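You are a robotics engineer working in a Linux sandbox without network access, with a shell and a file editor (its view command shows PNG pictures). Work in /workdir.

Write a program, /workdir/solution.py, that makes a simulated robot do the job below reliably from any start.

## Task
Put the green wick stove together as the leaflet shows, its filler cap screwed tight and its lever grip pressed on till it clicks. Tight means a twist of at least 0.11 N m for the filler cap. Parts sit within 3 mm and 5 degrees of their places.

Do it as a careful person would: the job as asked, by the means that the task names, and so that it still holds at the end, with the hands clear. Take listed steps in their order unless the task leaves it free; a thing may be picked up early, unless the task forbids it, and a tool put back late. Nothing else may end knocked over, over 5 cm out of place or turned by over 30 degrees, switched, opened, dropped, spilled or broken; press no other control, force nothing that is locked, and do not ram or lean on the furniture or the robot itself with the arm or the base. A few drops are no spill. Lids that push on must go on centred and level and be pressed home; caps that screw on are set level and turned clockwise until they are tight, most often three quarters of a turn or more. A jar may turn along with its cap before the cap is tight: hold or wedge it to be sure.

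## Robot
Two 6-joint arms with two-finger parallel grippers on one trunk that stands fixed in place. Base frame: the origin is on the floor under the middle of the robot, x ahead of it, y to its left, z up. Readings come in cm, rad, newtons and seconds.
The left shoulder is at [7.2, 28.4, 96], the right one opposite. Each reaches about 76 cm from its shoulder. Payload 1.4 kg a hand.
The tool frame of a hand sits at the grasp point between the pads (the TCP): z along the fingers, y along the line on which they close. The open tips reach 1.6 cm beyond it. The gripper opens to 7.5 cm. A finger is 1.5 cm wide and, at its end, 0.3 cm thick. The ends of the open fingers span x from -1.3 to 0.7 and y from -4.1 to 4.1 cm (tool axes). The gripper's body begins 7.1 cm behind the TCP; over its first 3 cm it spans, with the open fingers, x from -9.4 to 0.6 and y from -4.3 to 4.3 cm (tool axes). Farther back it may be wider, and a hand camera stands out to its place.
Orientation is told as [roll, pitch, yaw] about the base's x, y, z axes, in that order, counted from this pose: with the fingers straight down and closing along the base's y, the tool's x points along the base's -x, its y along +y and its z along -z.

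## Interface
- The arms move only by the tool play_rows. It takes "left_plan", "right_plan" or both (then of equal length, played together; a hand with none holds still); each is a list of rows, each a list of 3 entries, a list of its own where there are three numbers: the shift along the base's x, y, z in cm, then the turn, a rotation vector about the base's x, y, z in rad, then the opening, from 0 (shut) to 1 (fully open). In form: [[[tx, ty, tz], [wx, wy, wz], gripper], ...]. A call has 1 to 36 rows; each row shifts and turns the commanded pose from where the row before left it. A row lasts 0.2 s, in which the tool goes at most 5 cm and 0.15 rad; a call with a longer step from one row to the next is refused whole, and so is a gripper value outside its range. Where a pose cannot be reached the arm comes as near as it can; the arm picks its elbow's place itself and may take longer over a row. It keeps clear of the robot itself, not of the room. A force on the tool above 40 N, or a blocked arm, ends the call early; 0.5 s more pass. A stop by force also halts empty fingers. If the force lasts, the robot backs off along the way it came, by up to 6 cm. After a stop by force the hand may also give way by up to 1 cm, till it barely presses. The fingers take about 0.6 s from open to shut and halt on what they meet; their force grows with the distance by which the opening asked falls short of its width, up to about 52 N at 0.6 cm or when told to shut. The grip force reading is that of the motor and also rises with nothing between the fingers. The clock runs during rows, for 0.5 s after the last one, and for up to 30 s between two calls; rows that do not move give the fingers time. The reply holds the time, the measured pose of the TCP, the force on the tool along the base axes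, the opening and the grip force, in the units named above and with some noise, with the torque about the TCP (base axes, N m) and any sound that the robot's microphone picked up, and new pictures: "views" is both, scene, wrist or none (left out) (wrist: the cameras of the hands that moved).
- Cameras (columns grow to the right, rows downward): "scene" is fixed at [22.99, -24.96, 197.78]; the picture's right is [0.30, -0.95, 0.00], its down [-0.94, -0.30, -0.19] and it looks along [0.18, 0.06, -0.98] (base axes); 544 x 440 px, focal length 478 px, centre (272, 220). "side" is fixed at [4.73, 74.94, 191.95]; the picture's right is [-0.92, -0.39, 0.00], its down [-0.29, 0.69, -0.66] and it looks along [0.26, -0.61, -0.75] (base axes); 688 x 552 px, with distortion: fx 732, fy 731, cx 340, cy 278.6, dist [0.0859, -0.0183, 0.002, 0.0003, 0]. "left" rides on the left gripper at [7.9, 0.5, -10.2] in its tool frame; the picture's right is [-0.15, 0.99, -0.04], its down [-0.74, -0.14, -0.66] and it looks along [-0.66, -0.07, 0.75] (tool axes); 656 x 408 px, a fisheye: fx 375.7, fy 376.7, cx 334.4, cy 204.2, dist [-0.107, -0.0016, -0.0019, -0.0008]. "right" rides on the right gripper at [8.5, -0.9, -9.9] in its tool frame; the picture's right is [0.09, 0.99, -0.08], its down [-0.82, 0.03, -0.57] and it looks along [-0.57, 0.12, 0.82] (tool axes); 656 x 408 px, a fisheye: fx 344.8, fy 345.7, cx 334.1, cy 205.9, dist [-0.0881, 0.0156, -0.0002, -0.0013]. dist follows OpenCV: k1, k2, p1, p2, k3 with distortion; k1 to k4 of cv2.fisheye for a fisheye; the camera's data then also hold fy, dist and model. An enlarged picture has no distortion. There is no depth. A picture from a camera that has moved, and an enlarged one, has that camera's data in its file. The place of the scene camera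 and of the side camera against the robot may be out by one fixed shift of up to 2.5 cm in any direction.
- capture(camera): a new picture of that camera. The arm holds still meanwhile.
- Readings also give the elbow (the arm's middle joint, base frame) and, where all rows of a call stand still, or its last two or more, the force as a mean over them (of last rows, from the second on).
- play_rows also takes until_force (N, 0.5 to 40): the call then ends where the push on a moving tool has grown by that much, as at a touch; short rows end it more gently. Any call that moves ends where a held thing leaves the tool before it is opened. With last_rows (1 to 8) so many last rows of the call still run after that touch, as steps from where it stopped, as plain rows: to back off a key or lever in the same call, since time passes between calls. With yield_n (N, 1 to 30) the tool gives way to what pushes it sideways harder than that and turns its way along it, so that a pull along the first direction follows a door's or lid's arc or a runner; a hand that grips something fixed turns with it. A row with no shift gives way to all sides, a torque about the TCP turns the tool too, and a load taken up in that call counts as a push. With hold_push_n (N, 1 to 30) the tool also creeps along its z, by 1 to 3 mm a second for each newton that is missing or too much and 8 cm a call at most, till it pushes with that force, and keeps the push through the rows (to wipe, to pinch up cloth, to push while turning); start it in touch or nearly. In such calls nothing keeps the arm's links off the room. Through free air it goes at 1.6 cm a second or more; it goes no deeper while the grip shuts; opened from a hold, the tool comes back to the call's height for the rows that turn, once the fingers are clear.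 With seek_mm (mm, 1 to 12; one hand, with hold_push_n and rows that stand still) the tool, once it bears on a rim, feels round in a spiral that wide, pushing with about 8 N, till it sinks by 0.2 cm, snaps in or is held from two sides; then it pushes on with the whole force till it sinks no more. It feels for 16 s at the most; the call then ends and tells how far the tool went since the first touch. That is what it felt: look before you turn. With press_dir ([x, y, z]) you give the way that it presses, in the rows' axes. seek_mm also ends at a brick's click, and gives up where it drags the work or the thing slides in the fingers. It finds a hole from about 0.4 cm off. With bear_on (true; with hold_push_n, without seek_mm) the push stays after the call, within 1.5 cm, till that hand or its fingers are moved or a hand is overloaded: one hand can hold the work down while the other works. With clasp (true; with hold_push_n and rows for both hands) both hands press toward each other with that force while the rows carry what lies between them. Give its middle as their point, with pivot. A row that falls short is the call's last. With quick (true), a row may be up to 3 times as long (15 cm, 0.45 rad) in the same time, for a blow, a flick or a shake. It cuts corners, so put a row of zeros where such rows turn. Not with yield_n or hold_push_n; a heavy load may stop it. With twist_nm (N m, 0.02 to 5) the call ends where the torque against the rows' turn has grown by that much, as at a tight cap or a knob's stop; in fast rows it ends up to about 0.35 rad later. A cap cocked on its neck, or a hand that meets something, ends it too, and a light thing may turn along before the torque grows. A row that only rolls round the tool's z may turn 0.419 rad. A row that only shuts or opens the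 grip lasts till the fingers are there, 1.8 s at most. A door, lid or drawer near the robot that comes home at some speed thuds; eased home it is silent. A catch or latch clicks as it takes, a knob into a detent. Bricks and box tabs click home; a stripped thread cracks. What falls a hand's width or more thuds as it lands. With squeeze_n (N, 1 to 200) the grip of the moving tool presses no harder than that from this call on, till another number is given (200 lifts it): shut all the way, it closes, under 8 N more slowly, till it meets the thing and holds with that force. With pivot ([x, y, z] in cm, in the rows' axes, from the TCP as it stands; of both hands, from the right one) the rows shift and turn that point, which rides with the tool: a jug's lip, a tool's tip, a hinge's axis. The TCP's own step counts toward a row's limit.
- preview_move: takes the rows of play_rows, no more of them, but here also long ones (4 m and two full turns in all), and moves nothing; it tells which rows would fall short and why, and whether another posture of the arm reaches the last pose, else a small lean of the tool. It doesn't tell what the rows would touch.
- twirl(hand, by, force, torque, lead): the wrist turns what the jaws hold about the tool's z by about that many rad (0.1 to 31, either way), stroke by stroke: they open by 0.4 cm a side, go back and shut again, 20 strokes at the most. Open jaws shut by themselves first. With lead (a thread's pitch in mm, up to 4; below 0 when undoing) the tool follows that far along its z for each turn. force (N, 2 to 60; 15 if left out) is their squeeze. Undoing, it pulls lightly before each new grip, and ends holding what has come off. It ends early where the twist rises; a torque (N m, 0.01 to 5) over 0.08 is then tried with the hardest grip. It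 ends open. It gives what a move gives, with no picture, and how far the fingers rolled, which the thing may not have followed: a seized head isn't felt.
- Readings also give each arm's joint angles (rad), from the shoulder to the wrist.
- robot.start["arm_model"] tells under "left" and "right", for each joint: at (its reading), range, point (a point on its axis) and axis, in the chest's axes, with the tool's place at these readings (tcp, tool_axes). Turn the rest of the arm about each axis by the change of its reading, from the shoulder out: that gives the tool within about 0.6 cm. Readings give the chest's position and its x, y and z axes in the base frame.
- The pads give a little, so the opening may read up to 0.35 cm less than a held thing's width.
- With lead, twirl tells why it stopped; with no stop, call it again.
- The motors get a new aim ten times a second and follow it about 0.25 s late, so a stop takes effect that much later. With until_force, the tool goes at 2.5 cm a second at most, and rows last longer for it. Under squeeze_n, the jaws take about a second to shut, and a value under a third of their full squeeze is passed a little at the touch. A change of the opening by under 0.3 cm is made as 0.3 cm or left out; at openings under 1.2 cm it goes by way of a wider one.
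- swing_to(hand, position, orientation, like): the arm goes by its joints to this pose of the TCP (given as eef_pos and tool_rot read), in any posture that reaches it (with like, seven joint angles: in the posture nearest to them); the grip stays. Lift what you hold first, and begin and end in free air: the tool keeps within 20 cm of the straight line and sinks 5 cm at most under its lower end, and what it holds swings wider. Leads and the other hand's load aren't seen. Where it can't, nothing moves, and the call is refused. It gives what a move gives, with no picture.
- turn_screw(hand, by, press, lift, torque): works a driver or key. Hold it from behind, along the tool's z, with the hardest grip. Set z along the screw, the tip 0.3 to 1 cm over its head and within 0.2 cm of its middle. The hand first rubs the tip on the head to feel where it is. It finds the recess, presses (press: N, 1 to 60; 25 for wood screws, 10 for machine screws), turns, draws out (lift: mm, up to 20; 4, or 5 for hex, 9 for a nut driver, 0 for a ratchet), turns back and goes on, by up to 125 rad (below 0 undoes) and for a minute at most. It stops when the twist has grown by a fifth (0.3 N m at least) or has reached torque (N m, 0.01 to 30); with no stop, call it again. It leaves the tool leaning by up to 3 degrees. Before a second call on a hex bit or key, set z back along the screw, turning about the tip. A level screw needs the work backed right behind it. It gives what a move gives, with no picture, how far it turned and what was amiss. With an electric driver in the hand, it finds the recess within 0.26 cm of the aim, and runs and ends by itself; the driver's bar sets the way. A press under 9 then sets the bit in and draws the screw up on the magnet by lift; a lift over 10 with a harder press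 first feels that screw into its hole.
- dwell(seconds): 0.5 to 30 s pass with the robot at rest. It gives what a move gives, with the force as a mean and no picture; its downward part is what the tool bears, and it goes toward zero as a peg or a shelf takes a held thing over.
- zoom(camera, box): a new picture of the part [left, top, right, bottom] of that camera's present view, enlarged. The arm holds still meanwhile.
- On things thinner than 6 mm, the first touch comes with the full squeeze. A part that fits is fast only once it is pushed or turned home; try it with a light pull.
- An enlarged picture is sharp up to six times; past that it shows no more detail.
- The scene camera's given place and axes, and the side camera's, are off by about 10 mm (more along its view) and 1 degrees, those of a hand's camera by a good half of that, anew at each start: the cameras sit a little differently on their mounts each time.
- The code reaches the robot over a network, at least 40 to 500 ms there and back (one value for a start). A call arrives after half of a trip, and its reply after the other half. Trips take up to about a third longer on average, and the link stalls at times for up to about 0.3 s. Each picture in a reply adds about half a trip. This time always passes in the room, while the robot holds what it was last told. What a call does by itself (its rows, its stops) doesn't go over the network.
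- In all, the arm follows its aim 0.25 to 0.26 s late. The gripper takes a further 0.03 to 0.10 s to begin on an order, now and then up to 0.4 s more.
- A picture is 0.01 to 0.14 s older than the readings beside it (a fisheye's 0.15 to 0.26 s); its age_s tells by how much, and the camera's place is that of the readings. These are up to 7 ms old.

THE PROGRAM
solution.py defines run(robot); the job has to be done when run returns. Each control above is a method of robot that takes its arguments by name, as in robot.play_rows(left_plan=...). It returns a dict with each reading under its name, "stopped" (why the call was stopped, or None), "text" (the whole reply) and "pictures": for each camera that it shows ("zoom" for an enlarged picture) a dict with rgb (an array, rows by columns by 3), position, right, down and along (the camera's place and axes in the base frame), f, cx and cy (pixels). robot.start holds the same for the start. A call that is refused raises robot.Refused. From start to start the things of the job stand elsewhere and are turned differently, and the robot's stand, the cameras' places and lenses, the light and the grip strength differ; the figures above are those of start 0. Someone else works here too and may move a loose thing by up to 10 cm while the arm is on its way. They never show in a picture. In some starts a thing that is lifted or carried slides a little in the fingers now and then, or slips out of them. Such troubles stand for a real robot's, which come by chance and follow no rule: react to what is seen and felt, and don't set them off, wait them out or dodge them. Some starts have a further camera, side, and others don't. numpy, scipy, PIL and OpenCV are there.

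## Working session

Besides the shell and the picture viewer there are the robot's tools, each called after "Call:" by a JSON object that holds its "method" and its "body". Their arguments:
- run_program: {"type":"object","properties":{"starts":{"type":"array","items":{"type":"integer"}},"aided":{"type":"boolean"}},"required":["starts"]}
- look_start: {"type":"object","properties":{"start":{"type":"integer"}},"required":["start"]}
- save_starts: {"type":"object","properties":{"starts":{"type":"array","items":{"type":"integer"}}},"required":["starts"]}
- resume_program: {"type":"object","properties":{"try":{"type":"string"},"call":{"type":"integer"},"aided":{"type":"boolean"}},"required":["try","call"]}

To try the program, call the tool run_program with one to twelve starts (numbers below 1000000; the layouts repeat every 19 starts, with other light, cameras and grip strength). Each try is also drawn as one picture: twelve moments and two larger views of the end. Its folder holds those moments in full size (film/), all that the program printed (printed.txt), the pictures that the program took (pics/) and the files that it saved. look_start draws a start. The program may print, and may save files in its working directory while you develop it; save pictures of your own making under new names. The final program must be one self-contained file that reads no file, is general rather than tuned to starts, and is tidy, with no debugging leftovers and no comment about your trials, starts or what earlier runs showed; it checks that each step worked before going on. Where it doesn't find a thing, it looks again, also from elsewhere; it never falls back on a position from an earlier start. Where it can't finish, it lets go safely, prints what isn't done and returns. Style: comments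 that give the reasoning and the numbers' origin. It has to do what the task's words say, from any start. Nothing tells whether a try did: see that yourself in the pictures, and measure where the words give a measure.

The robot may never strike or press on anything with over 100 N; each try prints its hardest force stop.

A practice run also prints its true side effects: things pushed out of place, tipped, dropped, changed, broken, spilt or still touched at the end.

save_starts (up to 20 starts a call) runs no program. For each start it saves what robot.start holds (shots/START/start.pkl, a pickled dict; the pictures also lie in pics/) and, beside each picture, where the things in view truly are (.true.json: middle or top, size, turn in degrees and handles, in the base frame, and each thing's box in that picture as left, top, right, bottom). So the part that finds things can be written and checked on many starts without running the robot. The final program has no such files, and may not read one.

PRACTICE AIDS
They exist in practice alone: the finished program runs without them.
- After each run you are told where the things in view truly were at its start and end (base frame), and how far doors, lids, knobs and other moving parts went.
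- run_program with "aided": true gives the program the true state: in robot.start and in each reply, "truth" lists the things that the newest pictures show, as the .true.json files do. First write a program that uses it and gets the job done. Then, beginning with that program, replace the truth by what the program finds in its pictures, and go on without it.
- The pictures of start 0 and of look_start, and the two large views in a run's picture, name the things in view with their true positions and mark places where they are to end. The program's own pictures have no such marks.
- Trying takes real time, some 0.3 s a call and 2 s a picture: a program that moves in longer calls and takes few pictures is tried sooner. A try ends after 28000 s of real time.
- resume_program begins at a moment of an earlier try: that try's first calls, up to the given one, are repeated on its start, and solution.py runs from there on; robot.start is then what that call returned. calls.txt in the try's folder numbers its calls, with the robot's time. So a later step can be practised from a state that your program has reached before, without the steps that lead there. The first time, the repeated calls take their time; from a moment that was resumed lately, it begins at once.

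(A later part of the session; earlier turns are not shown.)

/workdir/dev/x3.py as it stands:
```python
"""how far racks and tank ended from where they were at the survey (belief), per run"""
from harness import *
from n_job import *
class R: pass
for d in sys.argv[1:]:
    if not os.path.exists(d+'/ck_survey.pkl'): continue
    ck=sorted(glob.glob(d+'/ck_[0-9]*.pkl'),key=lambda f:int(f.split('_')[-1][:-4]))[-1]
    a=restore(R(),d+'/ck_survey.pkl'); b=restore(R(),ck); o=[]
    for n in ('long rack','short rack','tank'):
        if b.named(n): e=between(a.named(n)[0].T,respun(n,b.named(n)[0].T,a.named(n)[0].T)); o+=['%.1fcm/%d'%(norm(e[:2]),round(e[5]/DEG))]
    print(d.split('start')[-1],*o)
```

Call:
{"method": "run_program", "body": {"starts": [85,88,84,87,93,75,76,77,78,81,82,86]}}

```text
start 85: the program ran to its end; ended at 414 s after 156 calls; force stops 0; side effects: none; picture: runs/034_start85/film.png
truly, at the start (base frame, cm): stove tank middle [59.7, -7.6, 78.0], turned -97.0 degrees; stove wick middle [47.2, -50.5, 79.0], turned -51.0 degrees; stove wick middle [49.1, -46.7, 79.0], turned -79.0 degrees; stove wick middle [36.6, 19.5, 79.0], turned 43.0 degrees; stove wick middle [37.1, 9.4, 79.0], turned 26.0 degrees; stove wick middle [40.4, 19.7, 79.0], turned -15.0 degrees; stove wick middle [40.5, 16.3, 79.0], turned -139.0 degrees; stove wick middle [40.7, 13.0, 79.0], turned -166.0 degrees; stove wick middle [40.9, 9.6, 79.0], turned -7.0 degrees; narrow burner sleeve middle [55.6, 38.3, 77.0], turned -146.0 degrees; wide burner sleeve middle [44.5, -32.3, 77.5], turned 159.0 degrees; heat shield middle [70.5, -27.6, 77.9], turned -2.0 degrees; flame spreader middle [55.3, -33.9, 74.6], turned -85.0 degrees; stove post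 middle [50.9, -42.9, 80.6], turned 97.0 degrees; stove post middle [37.0, 12.8, 80.6], turned 128.0 degrees; stove post middle [36.8, 16.2, 80.6], turned 173.0 degrees
truly, at the end (base frame, cm): stove tank middle [56.9, -7.6, 78.0], turned -96.0 degrees; stove wick middle [47.2, -50.5, 79.0], turned -51.0 degrees; stove wick middle [49.1, -46.7, 79.0], turned -79.0 degrees; stove wick middle [36.6, 19.5, 79.0], turned 43.0 degrees; stove wick middle [37.1, 9.4, 79.0], turned 26.0 degrees; stove wick middle [40.4, 19.7, 79.0], turned -15.0 degrees; stove wick middle [40.5, 16.3, 79.0], turned -139.0 degrees; stove wick middle [40.7, 13.0, 79.0], turned -166.0 degrees; stove wick middle [40.9, 9.6, 79.0], turned -7.0 degrees; narrow burner sleeve middle [55.6, 38.3, 77.0], turned -146.0 degrees; wide burner sleeve middle [44.5, -32.3, 77.5], turned 159.0 degrees; heat shield middle [70.5, -27.6, 77.9], turned -2.0 degrees; flame spreader middle [55.3, -33.9, 74.6], turned -85.0 degrees; stove post middle [50.9, -42.9, 80.6], turned 97.0 degrees; stove post middle [37.0, 12.8, 80.6], turned 128.0 degrees; stove post middle [36.8, 16.2, 80.6], turned 173.0 degrees
grip: no hand can get the grip to a place
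grip: no hand can get the grip to a place
grip: no hand can get the grip to a place
grip: no hand can get the grip to a place
grip: no hand can get the grip to a place
grip: no hand can get the grip to a place
grip: no hand can get the grip to a place
grip: no hand can get the grip to a place
Stopped: the grip can't be put in. Not done: grip, cap, wick, narrow sleeve, spreader, wide sleeve, shield, post, ring, stand.

start 88: the program ran to its end; ended at 4844 s after 1677 calls; force stops 0; side effects: none; picture: runs/034_start88/film.png
truly, at the start (base frame, cm): stove tank middle [47.4, -14.5, 79.1], turned -107.0 degrees; stove wick middle [23.5, -56.0, 80.1], turned 180.0 degrees; stove wick middle [27.2, -56.0, 80.1], turned -73.0 degrees; stove wick middle [27.2, -52.7, 80.1], turned 117.0 degrees; stove wick middle [27.1, -49.4, 80.1], turned 35.0 degrees; stove wick middle [24.2, 3.5, 80.1], turned 169.0 degrees; stove wick middle [23.5, -52.7, 80.1], turned -169.0 degrees; stove wick middle [24.3, -0.7, 80.1], turned -122.0 degrees; stove wick middle [24.3, -4.8, 80.1], turned 12.0 degrees; narrow burner sleeve middle [44.8, 31.8, 78.1], turned -50.0 degrees; wide burner sleeve middle [51.8, -41.6, 78.6], turned -129.0 degrees; heat shield middle [30.9, -39.1, 79.0], turned 172.0 degrees; flame spreader middle [33.4, -53.1, 75.8], turned -31.0 degrees; stove post middle [23.4, -49.4, 81.7], turned -165.0 degrees; stove post middle [23.5, -59.4, 81.7], turned 57.0 degrees; stove post middle [27.2, -59.4, 81.7], turned 171.0 degrees
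truly, at the end (base frame, cm): stove tank middle [47.3, -14.5, 79.1], turned -106.0 degrees; stove wick middle [49.1, -13.3, 80.6], turned -36.0 degrees; stove wick middle [50.4, -15.6, 80.6], turned 53.0 degrees; stove wick middle [47.2, -19.5, 80.6], turned -168.0 degrees; stove wick middle [44.1, -13.8, 80.6], turned 178.0 degrees; stove wick middle [49.7, -18.2, 80.6], turned 108.0 degrees; stove wick middle [43.4, -16.3, 80.6], turned -124.0 degrees; stove wick middle [46.5, -12.5, 80.6], turned 161.0 degrees; stove wick middle [44.7, -18.8, 80.6], turned -63.0 degrees; narrow burner sleeve middle [46.9, -16.0, 86.9], turned -38.0 degrees; wide burner sleeve middle [47.0, -15.9, 87.4], turned -164.0 degrees; heat shield middle [46.9, -16.0, 87.8], turned 140.0 degrees; flame spreader middle [46.9, -16.0, 91.2], turned -25.0 degrees; stove post middle [44.8, -7.4, 86.2], turned -133.0 degrees; stove post middle [55.3, -18.5, 86.2], turned 122.0 degrees; stove post middle [40.6, -22.0, 86.2], turned -156.0 degrees
post: it can't be seen whether the post comes out of its rack
ring: the ring isn't where it was
The stove is put together.

start 84: the program ran to its end; ended at 3849 s after 1537 calls; force stops 0; side effects: none; picture: runs/034_start84/film.png
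truly, at the start (base frame, cm): stove tank middle [44.6, -25.6, 78.6], turned -93.0 degrees; stove wick middle [32.2, 2.0, 79.6], turned -37.0 degrees; stove wick middle [26.2, -55.4, 79.6], turned 71.0 degrees; stove wick middle [31.7, -4.6, 79.6], turned -143.0 degrees; stove wick middle [32.0, -1.3, 79.6], turned -176.0 degrees; stove wick middle [26.7, -59.5, 79.6], turned 76.0 degrees; stove wick middle [35.7, -1.6, 79.6], turned -1.0 degrees; stove wick middle [35.4, -4.9, 79.6], turned 71.0 degrees; stove wick middle [35.1, -8.3, 79.6], turned -132.0 degrees; narrow burner sleeve middle [35.5, 13.6, 77.6], turned 67.0 degrees; wide burner sleeve middle [52.1, -47.9, 78.1], turned -94.0 degrees; heat shield middle [37.7, -45.9, 78.5], turned -85.0 degrees; flame spreader middle [30.4, -18.4, 75.2], turned -89.0 degrees; stove post middle [31.4, -8.0, 81.2], turned -58.0 degrees; stove post middle [35.9, 1.7, 81.2], turned -176.0 degrees; stove post middle [27.3, -63.7, 81.2], turned -178.0 degrees
truly, at the end (base frame, cm): stove tank middle [44.5, -25.6, 78.6], turned -92.0 degrees; stove wick middle [43.2, -23.8, 80.1], turned -70.0 degrees; stove wick middle [47.6, -28.5, 80.1], turned 71.0 degrees; stove wick middle [41.2, -28.3, 80.1], turned -145.0 degrees; stove wick middle [45.7, -30.4, 80.1], turned 78.0 degrees; stove wick middle [45.9, -23.9, 80.1], turned 158.0 degrees; stove wick middle [42.9, -30.3, 80.1], turned -105.0 degrees; stove wick middle [47.7, -25.8, 80.1], turned 76.0 degrees; stove wick middle [41.3, -25.6, 80.1], turned 90.0 degrees; narrow burner sleeve middle [44.5, -27.1, 86.4], turned 39.0 degrees; wide burner sleeve middle [44.5, -27.0, 86.9], turned -97.0 degrees; heat shield middle [44.4, -27.0, 87.4], turned -139.0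 degrees; flame spreader middle [44.4, -27.1, 90.8], turned -132.0 degrees; stove post middle [40.3, -19.2, 85.7], turned -13.0 degrees; stove post middle [39.7, -34.5, 85.7], turned 159.0 degrees; stove post middle [53.3, -27.4, 85.7], turned -108.0 degrees
The stove is put together.

start 87: the program ran to its end; ended at 4293 s after 1679 calls; force stops 0; side effects: none; picture: runs/034_start87/film.png
truly, at the start (base frame, cm): stove tank middle [51.7, -9.8, 78.3], turned -83.0 degrees; stove wick middle [32.7, 8.5, 79.3], turned -64.0 degrees; stove wick middle [33.5, -42.7, 79.3], turned -156.0 degrees; stove wick middle [33.8, -46.9, 79.3], turned -70.0 degrees; stove wick middle [35.5, -1.2, 79.3], turned -49.0 degrees; stove wick middle [33.7, 5.3, 79.3], turned -55.0 degrees; stove wick middle [34.1, -51.1, 79.3], turned 116.0 degrees; stove wick middle [39.1, -0.2, 79.3], turned -128.0 degrees; stove wick middle [37.3, 6.3, 79.3], turned 44.0 degrees; narrow burner sleeve middle [45.7, 35.1, 77.3], turned 153.0 degrees; wide burner sleeve middle [45.2, -28.5, 77.8], turned -91.0 degrees; heat shield middle [70.7, -33.7, 78.2], turned 33.0 degrees; flame spreader middle [44.2, -39.8, 74.9], turned -54.0 degrees; stove post middle [36.3, 9.5, 80.9], turned -129.0 degrees; stove post middle [34.6, 2.0, 80.9], turned -37.0 degrees; stove post middle [38.2, 3.0, 80.9], turned 26.0 degrees
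truly, at the end (base frame, cm): stove tank middle [51.7, -9.8, 78.3], turned -83.0 degrees; stove wick middle [50.0, -8.2, 79.8], turned -127.0 degrees; stove wick middle [55.3, -12.2, 79.8], turned -52.0 degrees; stove wick middle [53.7, -14.4, 79.8], turned -11.0 degrees; stove wick middle [54.9, -9.5, 79.8], turned -134.0 degrees; stove wick middle [48.7, -13.0, 79.8], turned -78.0 degrees; stove wick middle [52.7, -7.8, 79.8], turned -168.0 degrees; stove wick middle [51.0, -14.8, 79.8], turned 150.0 degrees; stove wick middle [48.5, -10.4, 79.8], turned 12.0 degrees; narrow burner sleeve middle [51.8, -11.4, 86.2], turned 169.0 degrees; wide burner sleeve middle [52.0, -11.4, 86.7], turned -43.0 degrees; heat shield middle [51.9, -11.3, 87.2], turned 43.0 degrees; flame spreader middle [51.8, -11.3, 90.6], turned 7.0 degrees; stove post middle [48.5, -19.5, 85.5], turned -174.0 degrees; stove post middle [60.7, -10.1, 85.5], turned -56.0 degrees; stove post middle [46.5, -4.2, 85.5], turned 49.0 degrees
post: it can't be seen whether the post comes out of its rack
The stove is put together.

start 93: the program ran to its end; ended at 4246 s after 1762 calls; force stops 0; side effects: none; picture: runs/034_start93/film.png
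truly, at the start (base frame, cm): stove tank middle [48.3, -12.8, 78.5], turned -12.0 degrees; stove wick middle [34.4, 13.9, 79.4], turned -179.0 degrees; stove wick middle [30.8, 10.4, 79.4], turned 168.0 degrees; stove wick middle [31.0, 7.1, 79.4], turned -44.0 degrees; stove wick middle [39.7, -44.2, 79.4], turned 68.0 degrees; stove wick middle [41.8, -52.3, 79.4], turned -75.0 degrees; stove wick middle [30.7, 13.8, 79.4], turned -10.0 degrees; stove wick middle [34.7, 7.2, 79.4], turned 87.0 degrees; stove wick middle [34.8, 3.9, 79.4], turned -128.0 degrees; narrow burner sleeve middle [34.2, 37.2, 77.4], turned 29.0 degrees; wide burner sleeve middle [57.2, -33.4, 77.9], turned -85.0 degrees; heat shield middle [39.4, -33.5, 78.4], turned -94.0 degrees; flame spreader middle [35.1, 30.0, 75.1], turned 158.0 degrees; stove post middle [31.1, 3.7, 81.0], turned 11.0 degrees; stove post middle [40.8, -48.2, 81.0], turned -63.0 degrees; stove post middle [34.6, 10.6, 81.0], turned 149.0 degrees
truly, at the end (base frame, cm): stove tank middle [48.3, -12.8, 78.5], turned -12.0 degrees; stove wick middle [46.3, -13.7, 80.0], turned 131.0 degrees; stove wick middle [49.1, -9.6, 80.0], turned 132.0 degrees; stove wick middle [46.9, -11.2, 80.0], turned -132.0 degrees; stove wick middle [52.7, -15.1, 80.0], turned 46.0 degrees; stove wick middle [51.7, -10.2, 80.0], turned 11.0 degrees; stove wick middle [50.3, -16.6, 80.0], turned -62.0 degrees; stove wick middle [53.3, -12.5, 80.0], turned -35.0 degrees; stove wick middle [47.7, -16.0, 80.0], turned 145.0 degrees; narrow burner sleeve middle [49.8, -13.2, 86.3], turned -92.0 degrees; wide burner sleeve middle [49.8, -13.0, 86.7], turned -76.0 degrees; heat shield middle [49.8, -13.0, 87.2], turned -40.0 degrees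; flame spreader middle [49.7, -13.2, 90.6], turned 177.0 degrees; stove post middle [56.3, -19.1, 85.6], turned 0.0 degrees; stove post middle [41.4, -15.8, 85.6], turned -7.0 degrees; stove post middle [51.6, -4.5, 85.6], turned 111.0 degrees
post: it can't be seen whether the post comes out of its rack
stand: something is in the right hand's way
The stove is put together.

start 75: the program ran to its end; ended at 3956 s after 1578 calls; force stops 0; side effects: none; picture: runs/034_start75/film.png
truly, at the start (base frame, cm): stove tank middle [45.8, -23.9, 79.9], turned -91.0 degrees; stove wick middle [26.7, -5.8, 80.9], turned 73.0 degrees; stove wick middle [26.4, -9.3, 80.9], turned 115.0 degrees; stove wick middle [30.6, -6.2, 80.9], turned -145.0 degrees; stove wick middle [26.0, -12.8, 80.9], turned -36.0 degrees; stove wick middle [30.7, -66.3, 80.9], turned 133.0 degrees; stove wick middle [30.2, -9.7, 80.9], turned -55.0 degrees; stove wick middle [29.9, -13.2, 80.9], turned -139.0 degrees; stove wick middle [29.8, -70.6, 80.9], turned 25.0 degrees; narrow burner sleeve middle [36.0, 27.4, 78.9], turned 165.0 degrees; wide burner sleeve middle [31.2, -51.0, 79.3], turned 120.0 degrees; heat shield middle [63.6, -44.4, 79.8], turned 157.0 degrees; flame spreader middle [23.5, 19.3, 76.4], turned -65.0 degrees; stove post middle [31.6, -62.0, 82.6], turned 14.0 degrees; stove post middle [25.6, -16.3, 82.6], turned -19.0 degrees; stove post middle [29.5, -16.7, 82.6], turned -41.0 degrees
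truly, at the end (base frame, cm): stove tank middle [45.8, -23.9, 79.9], turned -91.0 degrees; stove wick middle [44.3, -28.8, 81.5], turned -33.0 degrees; stove wick middle [49.1, -24.0, 81.5], turned 26.0 degrees; stove wick middle [49.1, -27.0, 81.5], turned 93.0 degrees; stove wick middle [42.4, -26.8, 81.5], turned -111.0 degrees; stove wick middle [47.1, -22.0, 81.5], turned 123.0 degrees; stove wick middle [44.3, -22.0, 81.5], turned -99.0 degrees; stove wick middle [42.3, -24.0, 81.5], turned -41.0 degrees; stove wick middle [47.1, -28.9, 81.5], turned 16.0 degrees; narrow burner sleeve middle [45.8, -25.4, 88.1], turned 107.0 degrees; wide burner sleeve middle [45.6, -25.5, 88.6], turned 75.0 degrees; heat shield middle [45.7, -25.4, 89.1], turned 122.0 degrees; flame spreader middle [45.8, -25.5, 92.7], turned -110.0 degrees; stove post middle [41.0, -33.5, 87.4], turned -9.0 degrees; stove post middle [55.0, -25.6, 87.4], turned -64.0 degrees; stove post middle [41.2, -17.4, 87.4], turned -124.0 degrees
shield: the shield isn't where it was
The stove is put together.

start 76: the program ran to its end; ended at 4503 s after 1752 calls; force stops 0; side effects: none; picture: runs/034_start76/film.png
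truly, at the start (base frame, cm): stove tank middle [50.5, -11.5, 79.2], turned -81.0 degrees; stove wick middle [28.0, 4.2, 80.1], turned 105.0 degrees; stove wick middle [40.4, -59.6, 80.1], turned 179.0 degrees; stove wick middle [39.7, -56.3, 80.1], turned 44.0 degrees; stove wick middle [39.0, -53.0, 80.1], turned -53.0 degrees; stove wick middle [37.4, -63.7, 80.1], turned 39.0 degrees; stove wick middle [27.9, 8.4, 80.1], turned -17.0 degrees; stove wick middle [36.0, -57.1, 80.1], turned 74.0 degrees; stove wick middle [28.1, 0.0, 80.1], turned -172.0 degrees; narrow burner sleeve middle [44.0, 29.2, 78.2], turned 163.0 degrees; wide burner sleeve middle [59.2, -40.3, 78.6], turned -24.0 degrees; heat shield middle [30.2, -42.5, 79.1], turned 149.0 degrees; flame spreader middle [30.3, 15.9, 75.8], turned 24.0 degrees; stove post middle [35.4, -53.8, 81.8], turned -132.0 degrees; stove post middle [36.7, -60.4, 81.8], turned -91.0 degrees; stove post middle [41.1, -63.0, 81.8], turned -69.0 degrees
truly, at the end (base frame, cm): stove tank middle [50.5, -11.5, 79.2], turned -81.0 degrees; stove wick middle [54.2, -13.8, 80.7], turned 32.0 degrees; stove wick middle [49.8, -16.5, 80.7], turned -129.0 degrees; stove wick middle [53.7, -11.1, 80.7], turned 135.0 degrees; stove wick middle [48.8, -10.0, 80.7], turned 15.0 degrees; stove wick middle [47.6, -14.8, 80.7], turned -7.0 degrees; stove wick middle [51.5, -9.6, 80.7], turned -150.0 degrees; stove wick middle [47.2, -12.1, 80.7], turned 39.0 degrees; stove wick middle [52.6, -16.0, 80.7], turned 39.0 degrees; narrow burner sleeve middle [50.7, -12.9, 87.1], turned 88.0 degrees; wide burner sleeve middle [50.8, -12.9, 87.6], turned 10.0 degrees; heat shield middle [50.6, -12.8, 88.0], turned 117.0 degrees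; flame spreader middle [50.8, -13.0, 91.5], turned -27.0 degrees; stove post middle [59.5, -11.6, 86.4], turned 2.0 degrees; stove post middle [47.5, -21.3, 86.4], turned 12.0 degrees; stove post middle [45.1, -6.0, 86.4], turned 29.0 degrees
post: the post can't be set down as it is held
The stove is put together.

start 77: the program ran to its end; ended at 2882 s after 1534 calls; force stops 0; side effects: none; picture: runs/034_start77/film.png
truly, at the start (base frame, cm): stove tank middle [41.6, -11.1, 78.1], turned -92.0 degrees; stove wick middle [32.6, -39.6, 79.1], turned 136.0 degrees; stove wick middle [36.5, -39.2, 79.1], turned -54.0 degrees; stove wick middle [33.2, -46.5, 79.1], turned -145.0 degrees; stove wick middle [33.5, -50.0, 79.1], turned 91.0 degrees; stove wick middle [36.8, -42.7, 79.1], turned 40.0 degrees; stove wick middle [24.8, 8.8, 79.1], turned -19.0 degrees; stove wick middle [37.1, -46.2, 79.1], turned 49.0 degrees; stove wick middle [37.4, -49.7, 79.1], turned 82.0 degrees; narrow burner sleeve middle [28.7, 33.5, 77.0], turned -155.0 degrees; wide burner sleeve middle [27.8, -31.2, 77.5], turned -90.0 degrees; heat shield middle [52.6, -38.3, 78.0], turned 30.0 degrees; flame spreader middle [25.6, 20.9, 74.6], turned 161.0 degrees; stove post middle [32.9, -43.0, 80.8], turned -121.0 degrees; stove post middle [24.8, 4.5, 80.8], turned -83.0 degrees; stove post middle [24.9, 0.1, 80.8], turned 101.0 degrees
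truly, at the end (base frame, cm): stove tank middle [41.5, -11.1, 78.1], turned -92.0 degrees; stove wick middle [42.7, -16.1, 79.6], turned -74.0 degrees; stove wick middle [43.1, -9.3, 79.6], turned 50.0 degrees; stove wick middle [38.0, -14.0, 79.6], turned -123.0 degrees; stove wick middle [45.0, -11.3, 79.6], turned 141.0 degrees; stove wick middle [38.2, -11.2, 79.6], turned -155.0 degrees; stove wick middle [44.9, -14.2, 79.6], turned -42.0 degrees; stove wick middle [40.0, -16.0, 79.6], turned 173.0 degrees; stove wick middle [40.1, -9.2, 79.6], turned -122.0 degrees; narrow burner sleeve middle [41.6, -12.6, 86.2], turned 69.0 degrees; wide burner sleeve middle [41.5, -12.6, 86.7], turned -98.0 degrees; heat shield middle [41.6, -12.6, 87.2], turned 12.0 degrees; flame spreader middle [41.5, -12.7, 90.8], turned 129.0 degrees; stove post middle [36.6, -20.5, 85.5], turned -72.0 degrees; stove post middle [50.7, -13.0, 85.5], turned -92.0 degrees; stove post middle [37.2, -4.5, 85.5], turned 166.0 degrees
The stove is put together.

start 78: the program ran to its end; ended at 1627 s after 1552 calls; force stops 1, the hardest at 40 N; side effects: none; picture: runs/034_start78/film.png
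truly, at the start (base frame, cm): stove tank middle [46.0, -19.1, 79.8], turned 162.0 degrees; stove wick middle [24.2, -55.9, 80.8], turned 20.0 degrees; stove wick middle [23.8, -59.5, 80.8], turned -120.0 degrees; stove wick middle [23.4, -63.1, 80.8], turned -145.0 degrees; stove wick middle [23.1, -66.7, 80.8], turned -8.0 degrees; stove wick middle [28.2, -56.4, 80.8], turned 13.0 degrees; stove wick middle [27.8, -59.9, 80.8], turned -138.0 degrees; stove wick middle [27.4, -63.5, 80.8], turned 151.0 degrees; stove wick middle [27.0, -67.1, 80.8], turned -31.0 degrees; narrow burner sleeve middle [38.1, 28.7, 78.7], turned -10.0 degrees; wide burner sleeve middle [29.6, -39.3, 79.2], turned -91.0 degrees; heat shield middle [49.9, -44.4, 79.7], turned -20.0 degrees; flame spreader middle [52.5, 25.5, 76.1], turned 109.0 degrees; stove post middle [29.6, 5.0, 82.5], turned -3.0 degrees; stove post middle [30.3, 0.5, 82.5], turned -24.0 degrees; stove post middle [30.9, -3.9, 82.5], turned 59.0 degrees
truly, at the end (base frame, cm): stove tank middle [46.0, -19.1, 79.8], turned 162.0 degrees; stove wick middle [42.0, -21.4, 81.4], turned 165.0 degrees; stove wick middle [46.9, -15.8, 81.4], turned 47.0 degrees; stove wick middle [47.4, -21.1, 81.4], turned 15.0 degrees; stove wick middle [48.4, -18.4, 81.4], turned 116.0 degrees; stove wick middle [40.8, -18.8, 81.4], turned 172.0 degrees; stove wick middle [41.6, -16.1, 81.4], turned 30.0 degrees; stove wick middle [44.3, -14.8, 81.4], turned -75.0 degrees; stove wick middle [44.8, -22.4, 81.4], turned 85.0 degrees; narrow burner sleeve middle [44.5, -18.7, 88.2], turned -14.0 degrees; wide burner sleeve middle [44.5, -18.6, 88.7], turned 2.0 degrees; heat shield middle [44.5, -18.6, 89.2], turned 21.0 degrees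; flame spreader middle [44.5, -18.7, 92.8], turned -22.0 degrees; stove post middle [53.8, -16.7, 87.4], turned -52.0 degrees; stove post middle [41.5, -27.6, 87.4], turned -50.0 degrees; stove post middle [38.2, -11.5, 87.4], turned 32.0 degrees
stand: stopped in row 1 (right hand): the force on the tool passed its limit at 40 N (the readings are from after the stop); the commanded pose is now the measured one
The stove is put together.

start 81: the program ran to its end; ended at 1526 s after 1443 calls; force stops 0; side effects: none; picture: runs/034_start81/film.png
truly, at the start (base frame, cm): stove tank middle [53.9, 11.6, 78.3], turned -85.0 degrees; stove wick middle [45.0, -32.1, 79.2], turned 81.0 degrees; stove wick middle [44.1, -28.6, 79.2], turned 80.0 degrees; stove wick middle [43.3, -25.1, 79.2], turned -158.0 degrees; stove wick middle [42.4, -21.7, 79.2], turned 31.0 degrees; stove wick middle [41.2, -33.0, 79.2], turned 0.0 degrees; stove wick middle [40.3, -29.6, 79.2], turned 18.0 degrees; stove wick middle [39.4, -26.1, 79.2], turned -27.0 degrees; stove wick middle [38.5, -22.7, 79.2], turned -14.0 degrees; narrow burner sleeve middle [59.7, 51.7, 77.2], turned -49.0 degrees; wide burner sleeve middle [35.5, -10.8, 77.7], turned -118.0 degrees; heat shield middle [65.6, -11.5, 78.2], turned -94.0 degrees; flame spreader middle [42.5, 52.9, 74.6], turned 121.0 degrees; stove post middle [36.7, 28.4, 81.0], turned 110.0 degrees; stove post middle [37.5, 32.8, 81.0], turned 92.0 degrees; stove post middle [38.4, 37.1, 81.0], turned -143.0 degrees
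truly, at the end (base frame, cm): stove tank middle [53.8, 11.6, 78.3], turned -85.0 degrees; stove wick middle [55.7, 6.7, 79.8], turned 72.0 degrees; stove wick middle [50.3, 11.2, 79.8], turned 47.0 degrees; stove wick middle [50.6, 8.3, 79.8], turned -127.0 degrees; stove wick middle [52.2, 13.3, 79.8], turned -17.0 degrees; stove wick middle [57.6, 8.8, 79.8], turned 34.0 degrees; stove wick middle [52.9, 6.4, 79.8], turned 18.0 degrees; stove wick middle [55.1, 13.6, 79.8], turned -75.0 degrees; stove wick middle [57.2, 11.8, 79.8], turned -17.0 degrees; narrow burner sleeve middle [54.0, 10.0, 86.6], turned -125.0 degrees; wide burner sleeve middle [53.9, 10.0, 87.1], turned 165.0 degrees; heat shield middle [54.1, 10.0, 87.6], turned -155.0 degrees; flame spreader middle [54.1, 10.0, 91.2], turned 81.0 degrees; stove post middle [63.3, 10.8, 85.8], turned 11.0 degrees; stove post middle [50.0, 1.5, 85.8], turned 43.0 degrees; stove post middle [48.6, 17.7, 85.8], turned -175.0 degrees
The stove is put together.

start 82: the program ran to its end; ended at 1594 s after 1528 calls; force stops 0; side effects: none; picture: runs/034_start82/film.png
truly, at the start (base frame, cm): stove tank middle [60.9, -7.7, 78.1], turned -80.0 degrees; stove wick middle [40.6, 21.7, 79.1], turned 171.0 degrees; stove wick middle [40.9, 18.2, 79.1], turned -69.0 degrees; stove wick middle [41.3, 14.7, 79.1], turned 148.0 degrees; stove wick middle [41.7, 11.2, 79.1], turned -87.0 degrees; stove wick middle [44.5, 22.1, 79.1], turned 86.0 degrees; stove wick middle [44.8, 18.6, 79.1], turned 156.0 degrees; stove wick middle [45.2, 15.1, 79.1], turned -41.0 degrees; stove wick middle [45.6, 11.6, 79.1], turned -97.0 degrees; narrow burner sleeve middle [67.0, 40.0, 77.1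], turned -72.0 degrees; wide burner sleeve middle [68.0, -37.2, 77.6], turned -106.0 degrees; heat shield middle [50.0, -36.2, 78.0], turned -38.0 degrees; flame spreader middle [41.5, 37.6, 74.6], turned 109.0 degrees; stove post middle [47.2, -45.7, 80.9], turned 150.0 degrees; stove post middle [46.2, -50.1, 80.9], turned -135.0 degrees; stove post middle [45.3, -54.4, 80.9], turned -76.0 degrees
truly, at the end (base frame, cm): stove tank middle [60.7, -7.7, 78.1], turned -80.0 degrees; stove wick middle [59.0, -6.1, 79.7], turned 128.0 degrees; stove wick middle [60.3, -12.9, 79.7], turned -104.0 degrees; stove wick middle [64.2, -7.2, 79.7], turned 158.0 degrees; stove wick middle [64.6, -10.0, 79.7], turned -69.0 degrees; stove wick middle [57.4, -8.4, 79.7], turned 67.0 degrees; stove wick middle [57.8, -11.2, 79.7], turned 122.0 degrees; stove wick middle [61.7, -5.6, 79.7], turned -141.0 degrees; stove wick middle [63.1, -12.4, 79.7], turned -102.0 degrees; narrow burner sleeve middle [61.0, -9.2, 86.4], turned -74.0 degrees; wide burner sleeve middle [61.0, -9.2, 86.9], turned -122.0 degrees; heat shield middle [61.0, -9.2, 87.4], turned 54.0 degrees; flame spreader middle [61.0, -9.2, 91.0], turned 35.0 degrees; stove post middle [70.2, -7.5, 85.7], turned -110.0 degrees; stove post middle [55.0, -2.1, 85.7], turned -20.0 degrees; stove post middle [57.9, -18.0, 85.7], turned 23.0 degrees
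The stove is put together.

start 86: the program ran to its end; ended at 1990 s after 1436 calls; force stops 0; side effects: none; picture: runs/034_start86/film.png
truly, at the start (base frame, cm): stove tank middle [41.8, -10.6, 78.8], turned -100.0 degrees; stove wick middle [29.9, -57.7, 79.8], turned -34.0 degrees; stove wick middle [29.6, -54.1, 79.8], turned 142.0 degrees; stove wick middle [29.2, -50.6, 79.8], turned 6.0 degrees; stove wick middle [28.9, -47.1, 79.8], turned -9.0 degrees; stove wick middle [26.0, -58.1, 79.8], turned -20.0 degrees; stove wick middle [25.6, -54.5, 79.8], turned -171.0 degrees; stove wick middle [25.3, -51.0, 79.8], turned 47.0 degrees; stove wick middle [24.9, -47.5, 79.8], turned 84.0 degrees; narrow burner sleeve middle [42.5, 30.9, 77.7], turned -77.0 degrees; wide burner sleeve middle [35.4, -33.3, 78.2], turned 26.0 degrees; heat shield middle [61.1, -33.0, 78.7], turned -168.0 degrees; flame spreader middle [23.4, -29.5, 75.2], turned 111.0 degrees; stove post middle [28.4, 6.6, 81.5], turned 107.0 degrees; stove post middle [27.6, 11.0, 81.5], turned -143.0 degrees; stove post middle [26.8, 15.3, 81.5], turned 144.0 degrees
truly, at the end (base frame, cm): stove tank middle [41.7, -10.5, 78.8], turned -101.0 degrees; stove wick middle [40.7, -8.4, 80.4], turned -13.0 degrees; stove wick middle [39.4, -15.2, 80.4], turned 174.0 degrees; stove wick middle [43.4, -9.0, 80.4], turned 50.0 degrees; stove wick middle [38.4, -10.1, 80.4], turned 57.0 degrees; stove wick middle [45.1, -11.3, 80.4], turned 88.0 degrees; stove wick middle [42.2, -15.7, 80.4], turned -124.0 degrees; stove wick middle [44.6, -14.1, 80.4], turned 27.0 degrees; stove wick middle [37.7, -12.9, 80.4], turned 165.0 degrees; narrow burner sleeve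 middle [41.4, -12.1, 87.1], turned -81.0 degrees; wide burner sleeve middle [41.6, -12.1, 87.6], turned -14.0 degrees; heat shield middle [41.6, -12.1, 88.1], turned -154.0 degrees; flame spreader middle [41.4, -12.1, 91.7], turned -110.0 degrees; stove post middle [35.4, -19.2, 86.3], turned 8.0 degrees; stove post middle [38.3, -3.2, 86.3], turned 153.0 degrees; stove post middle [50.6, -13.8, 86.3], turned 66.0 degrees
spreader: the spreader isn't where it was
The stove is put together.
```

```bash
cd /workdir; ls; wc -l src/*.py
```

```text
dev
exp
old
pics
runs
shots
solution.py
src
start0
tmp
tools
   108 src/a_geom.py
   242 src/b_shape.py
    79 src/c_belief.py
   191 src/d_view.py
    89 src/e_kin.py
   104 src/f_parts.py
   187 src/g_arm.py
   239 src/h_world.py
   154 src/i_hunt.py
   166 src/j_route.py
   233 src/k_survey.py
   268 src/l_plan.py
   416 src/m_handle.py
   128 src/n_job.py
  2604 total
```

```bash
cd /workdir; cat tools/sum.sh; tools/sum.sh runs/034_* 2>&1 | head -150; cd dev; python x3.py ../runs/034_*
```

```text
#!/bin/bash
# usage: tools/sum.sh runs/028_*   : troubles and results
for d in "$@"; do echo "## $d $(grep -E ' END ' $d/log.txt | cut -d' ' -f3-)"; grep -E "TROUBLE|CRASH|TEXT" $d/log.txt | sed 's/carry2:[0-9]* //; s/[a-z_]*2:[0-9]* //g' | uniq -f1 | cut -c1-250; grep RESULT $d/log.txt | sed 's/ sleeve//' | awk '{printf "%s%s ", substr($3,1,2), $4} END {print ""}'; done
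## runs/034_start75 sim 3955.5 real 5406 cpu 381
125 TEXT play_rows None heard: snap
1017 TROUBLE the shield isn't where it was @ carry:24 pick:132 come_down:122 lose:99 gaps [7.49, 1.33]
gr0.09 ca0.09 wi0.23 wi0.24 wi0.20 wi0.05 wi0.28 wi0.24 wi0.23 wi0.22 na0.33 sp0.43 wi0.54 sh0.32 po0.10 po0.05 po0.07 ri0.26 st0.25 
## runs/034_start76 sim 4503.3 real 6639 cpu 461
126 TEXT play_rows None heard: snap
1538 TROUBLE the post can't be set down as it is held @ carry:25 run:316 approach:252 aim:247 gaps [7.22, 0.99]
gr0.06 ca0.11 wi0.08 wi0.07 wi0.11 wi0.22 wi0.16 wi0.17 wi0.06 wi0.14 na0.63 sp0.37 wi0.35 sh0.52 po0.53 po0.05 po0.08 ri0.13 st0.19 
## runs/034_start77 sim 2882.0 real 4164 cpu 339
169 TEXT play_rows None heard: snap
gr0.05 ca0.05 wi0.26 wi0.23 wi0.24 wi0.25 wi0.24 wi0.22 wi0.24 wi0.23 na0.28 sp0.27 wi0.22 sh0.33 po0.15 po0.08 po0.09 ri0.11 st0.21 
## runs/034_start78 sim 1627.0 real 2951 cpu 324
167 TEXT play_rows None heard: snap
1489 TEXT play_rows stopped in row 1 (right hand): the force on the tool passed its limit at 40 N (the readings are from after the stop); the commanded pose is now the measured one stopped in row 1 (right hand): the force on the tool passed its limit
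1489 TROUBLE stopped in row 1 (right hand): the force on the tool passed its limit at 40 N (the readings are from after the stop); the commanded pose is now the measured one @ carry:24 pick:145 take_hold:41 set_gap:187 play_rows:137 gaps [3.04, 1.4]
gr0.24 ca0.19 wi0.21 wi0.19 wi0.25 wi0.09 wi0.22 wi0.17 wi0.20 wi0.13 na0.31 sp0.35 wi0.21 sh0.32 po0.08 po0.10 po0.09 ri0.19 st0.31 
## runs/034_start81 sim 1525.8 real 3021 cpu 350
119 TEXT play_rows None heard: snap
gr0.11 ca0.14 wi0.11 wi0.27 wi0.19 wi0.19 wi0.20 wi0.25 wi0.27 wi0.23 na0.23 sp0.50 wi0.28 sh0.40 po0.08 po0.12 po0.07 ri0.66 st0.14 
## runs/034_start82 sim 1593.8 real 2987 cpu 341
127 TEXT play_rows stopped in row 4 (right hand): the arm was blocked; the commanded pose is now the measured one heard: snap | stopped in row 4 (right hand): the arm was blocked; the commanded pose is now the measured one
gr0.35 ca0.17 wi0.23 wi0.15 wi0.21 wi0.42 wi0.16 wi0.05 wi0.20 wi0.19 na0.21 sp0.28 wi0.18 sh0.12 po0.13 po0.07 po0.25 ri0.12 st0.21 
## runs/034_start84 sim 3849.3 real 5292 cpu 375
170 TEXT play_rows None heard: snap
gr0.06 ca0.17 wi0.20 wi0.12 wi0.14 wi0.11 wi0.24 wi0.25 wi0.21 wi0.20 na0.21 sp0.25 wi0.20 sh0.41 po0.04 po0.13 po0.16 ri0.09 st0.17 
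## runs/034_start85 sim 414.1 real 1072 cpu 217
111 TROUBLE no hand can get the grip to a place @ make_room:164 gaps [7.51, 3.63]

## runs/034_start86 sim 1989.5 real 3252 cpu 337
185 TEXT play_rows None heard: snap
924 TROUBLE the spreader isn't where it was @ carry:24 pick:135 lose:99 gaps [7.41, 2.98]
gr0.16 ca0.14 wi0.14 wi0.05 wi0.04 wi0.09 wi0.13 wi0.21 wi0.21 wi0.23 na0.18 sp0.24 wi0.19 sh0.54 po0.08 po0.05 po0.09 ri0.12 st0.64 
## runs/034_start87 sim 4293.0 real 6175 cpu 427
123 TEXT play_rows None heard: snap
1110 TROUBLE it can't be seen whether the post comes out of its rack @ carry:24 pick:147 draw_out:82 trace_rack:59 gaps [7.25, 2.48]
gr0.03 ca0.11 wi0.23 wi0.12 wi0.24 wi0.23 wi0.12 wi0.07 wi0.26 wi0.25 na0.45 sp0.22 wi0.17 sh0.35 po0.02 po0.15 po0.05 ri0.30 st0.22 
## runs/034_start88 sim 4843.6 real 6663 cpu 446
123 TEXT play_rows None heard: snap
1071 TROUBLE it can't be seen whether the post comes out of its rack @ carry:24 pick:147 draw_out:82 trace_rack:59 gaps [7.14, 2.48]
1555 TROUBLE the ring isn't where it was @ carry:24 pick:135 lose:99 gaps [7.14, 6.09]
gr0.06 ca0.10 wi0.10 wi0.19 wi0.22 wi0.22 wi0.14 wi0.12 wi0.22 wi0.25 na0.26 sp0.22 wi0.37 sh0.25 po0.08 po0.08 po0.09 ri0.12 st0.18 
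## runs/034_start93 sim 4245.5 real 5684 cpu 427
129 TEXT play_rows None heard: snap
1463 TROUBLE it can't be seen whether the post comes out of its rack @ carry:24 pick:147 draw_out:82 trace_rack:59 gaps [2.85, 0.99]
1648 TROUBLE something is in the right hand's way @ carry:24 pick:144 reach:35 settle:182 gaps [6.04, 2.39]
gr0.05 ca0.14 wi0.16 wi0.19 wi0.24 wi0.24 wi0.15 wi0.26 wi0.21 wi0.11 na0.17 sp0.31 wi0.14 sh0.31 po0.10 po0.05 po0.05 ri0.12 st0.17 
75 0.4cm/0 0.1cm/0 0.0cm/0
76 0.2cm/1 0.1cm/0 0.1cm/0
77 0.3cm/1 0.2cm/0 0.1cm/0
78 0.2cm/1 0.2cm/0 0.2cm/0
81 0.2cm/0 0.1cm/0 0.3cm/-1
82 0.5cm/2 0.1cm/1 0.1cm/0
84 0.7cm/0 0.1cm/0 0.2cm/1
85 0.1cm/0 0.1cm/0 2.9cm/1
86 0.3cm/0 0.2cm/0 0.2cm/0
87 0.4cm/0 0.5cm/0 0.5cm/0
88 0.1cm/-1 0.3cm/0 0.3cm/0
93 0.4cm/3 0.4cm/-1 0.2cm/0
```

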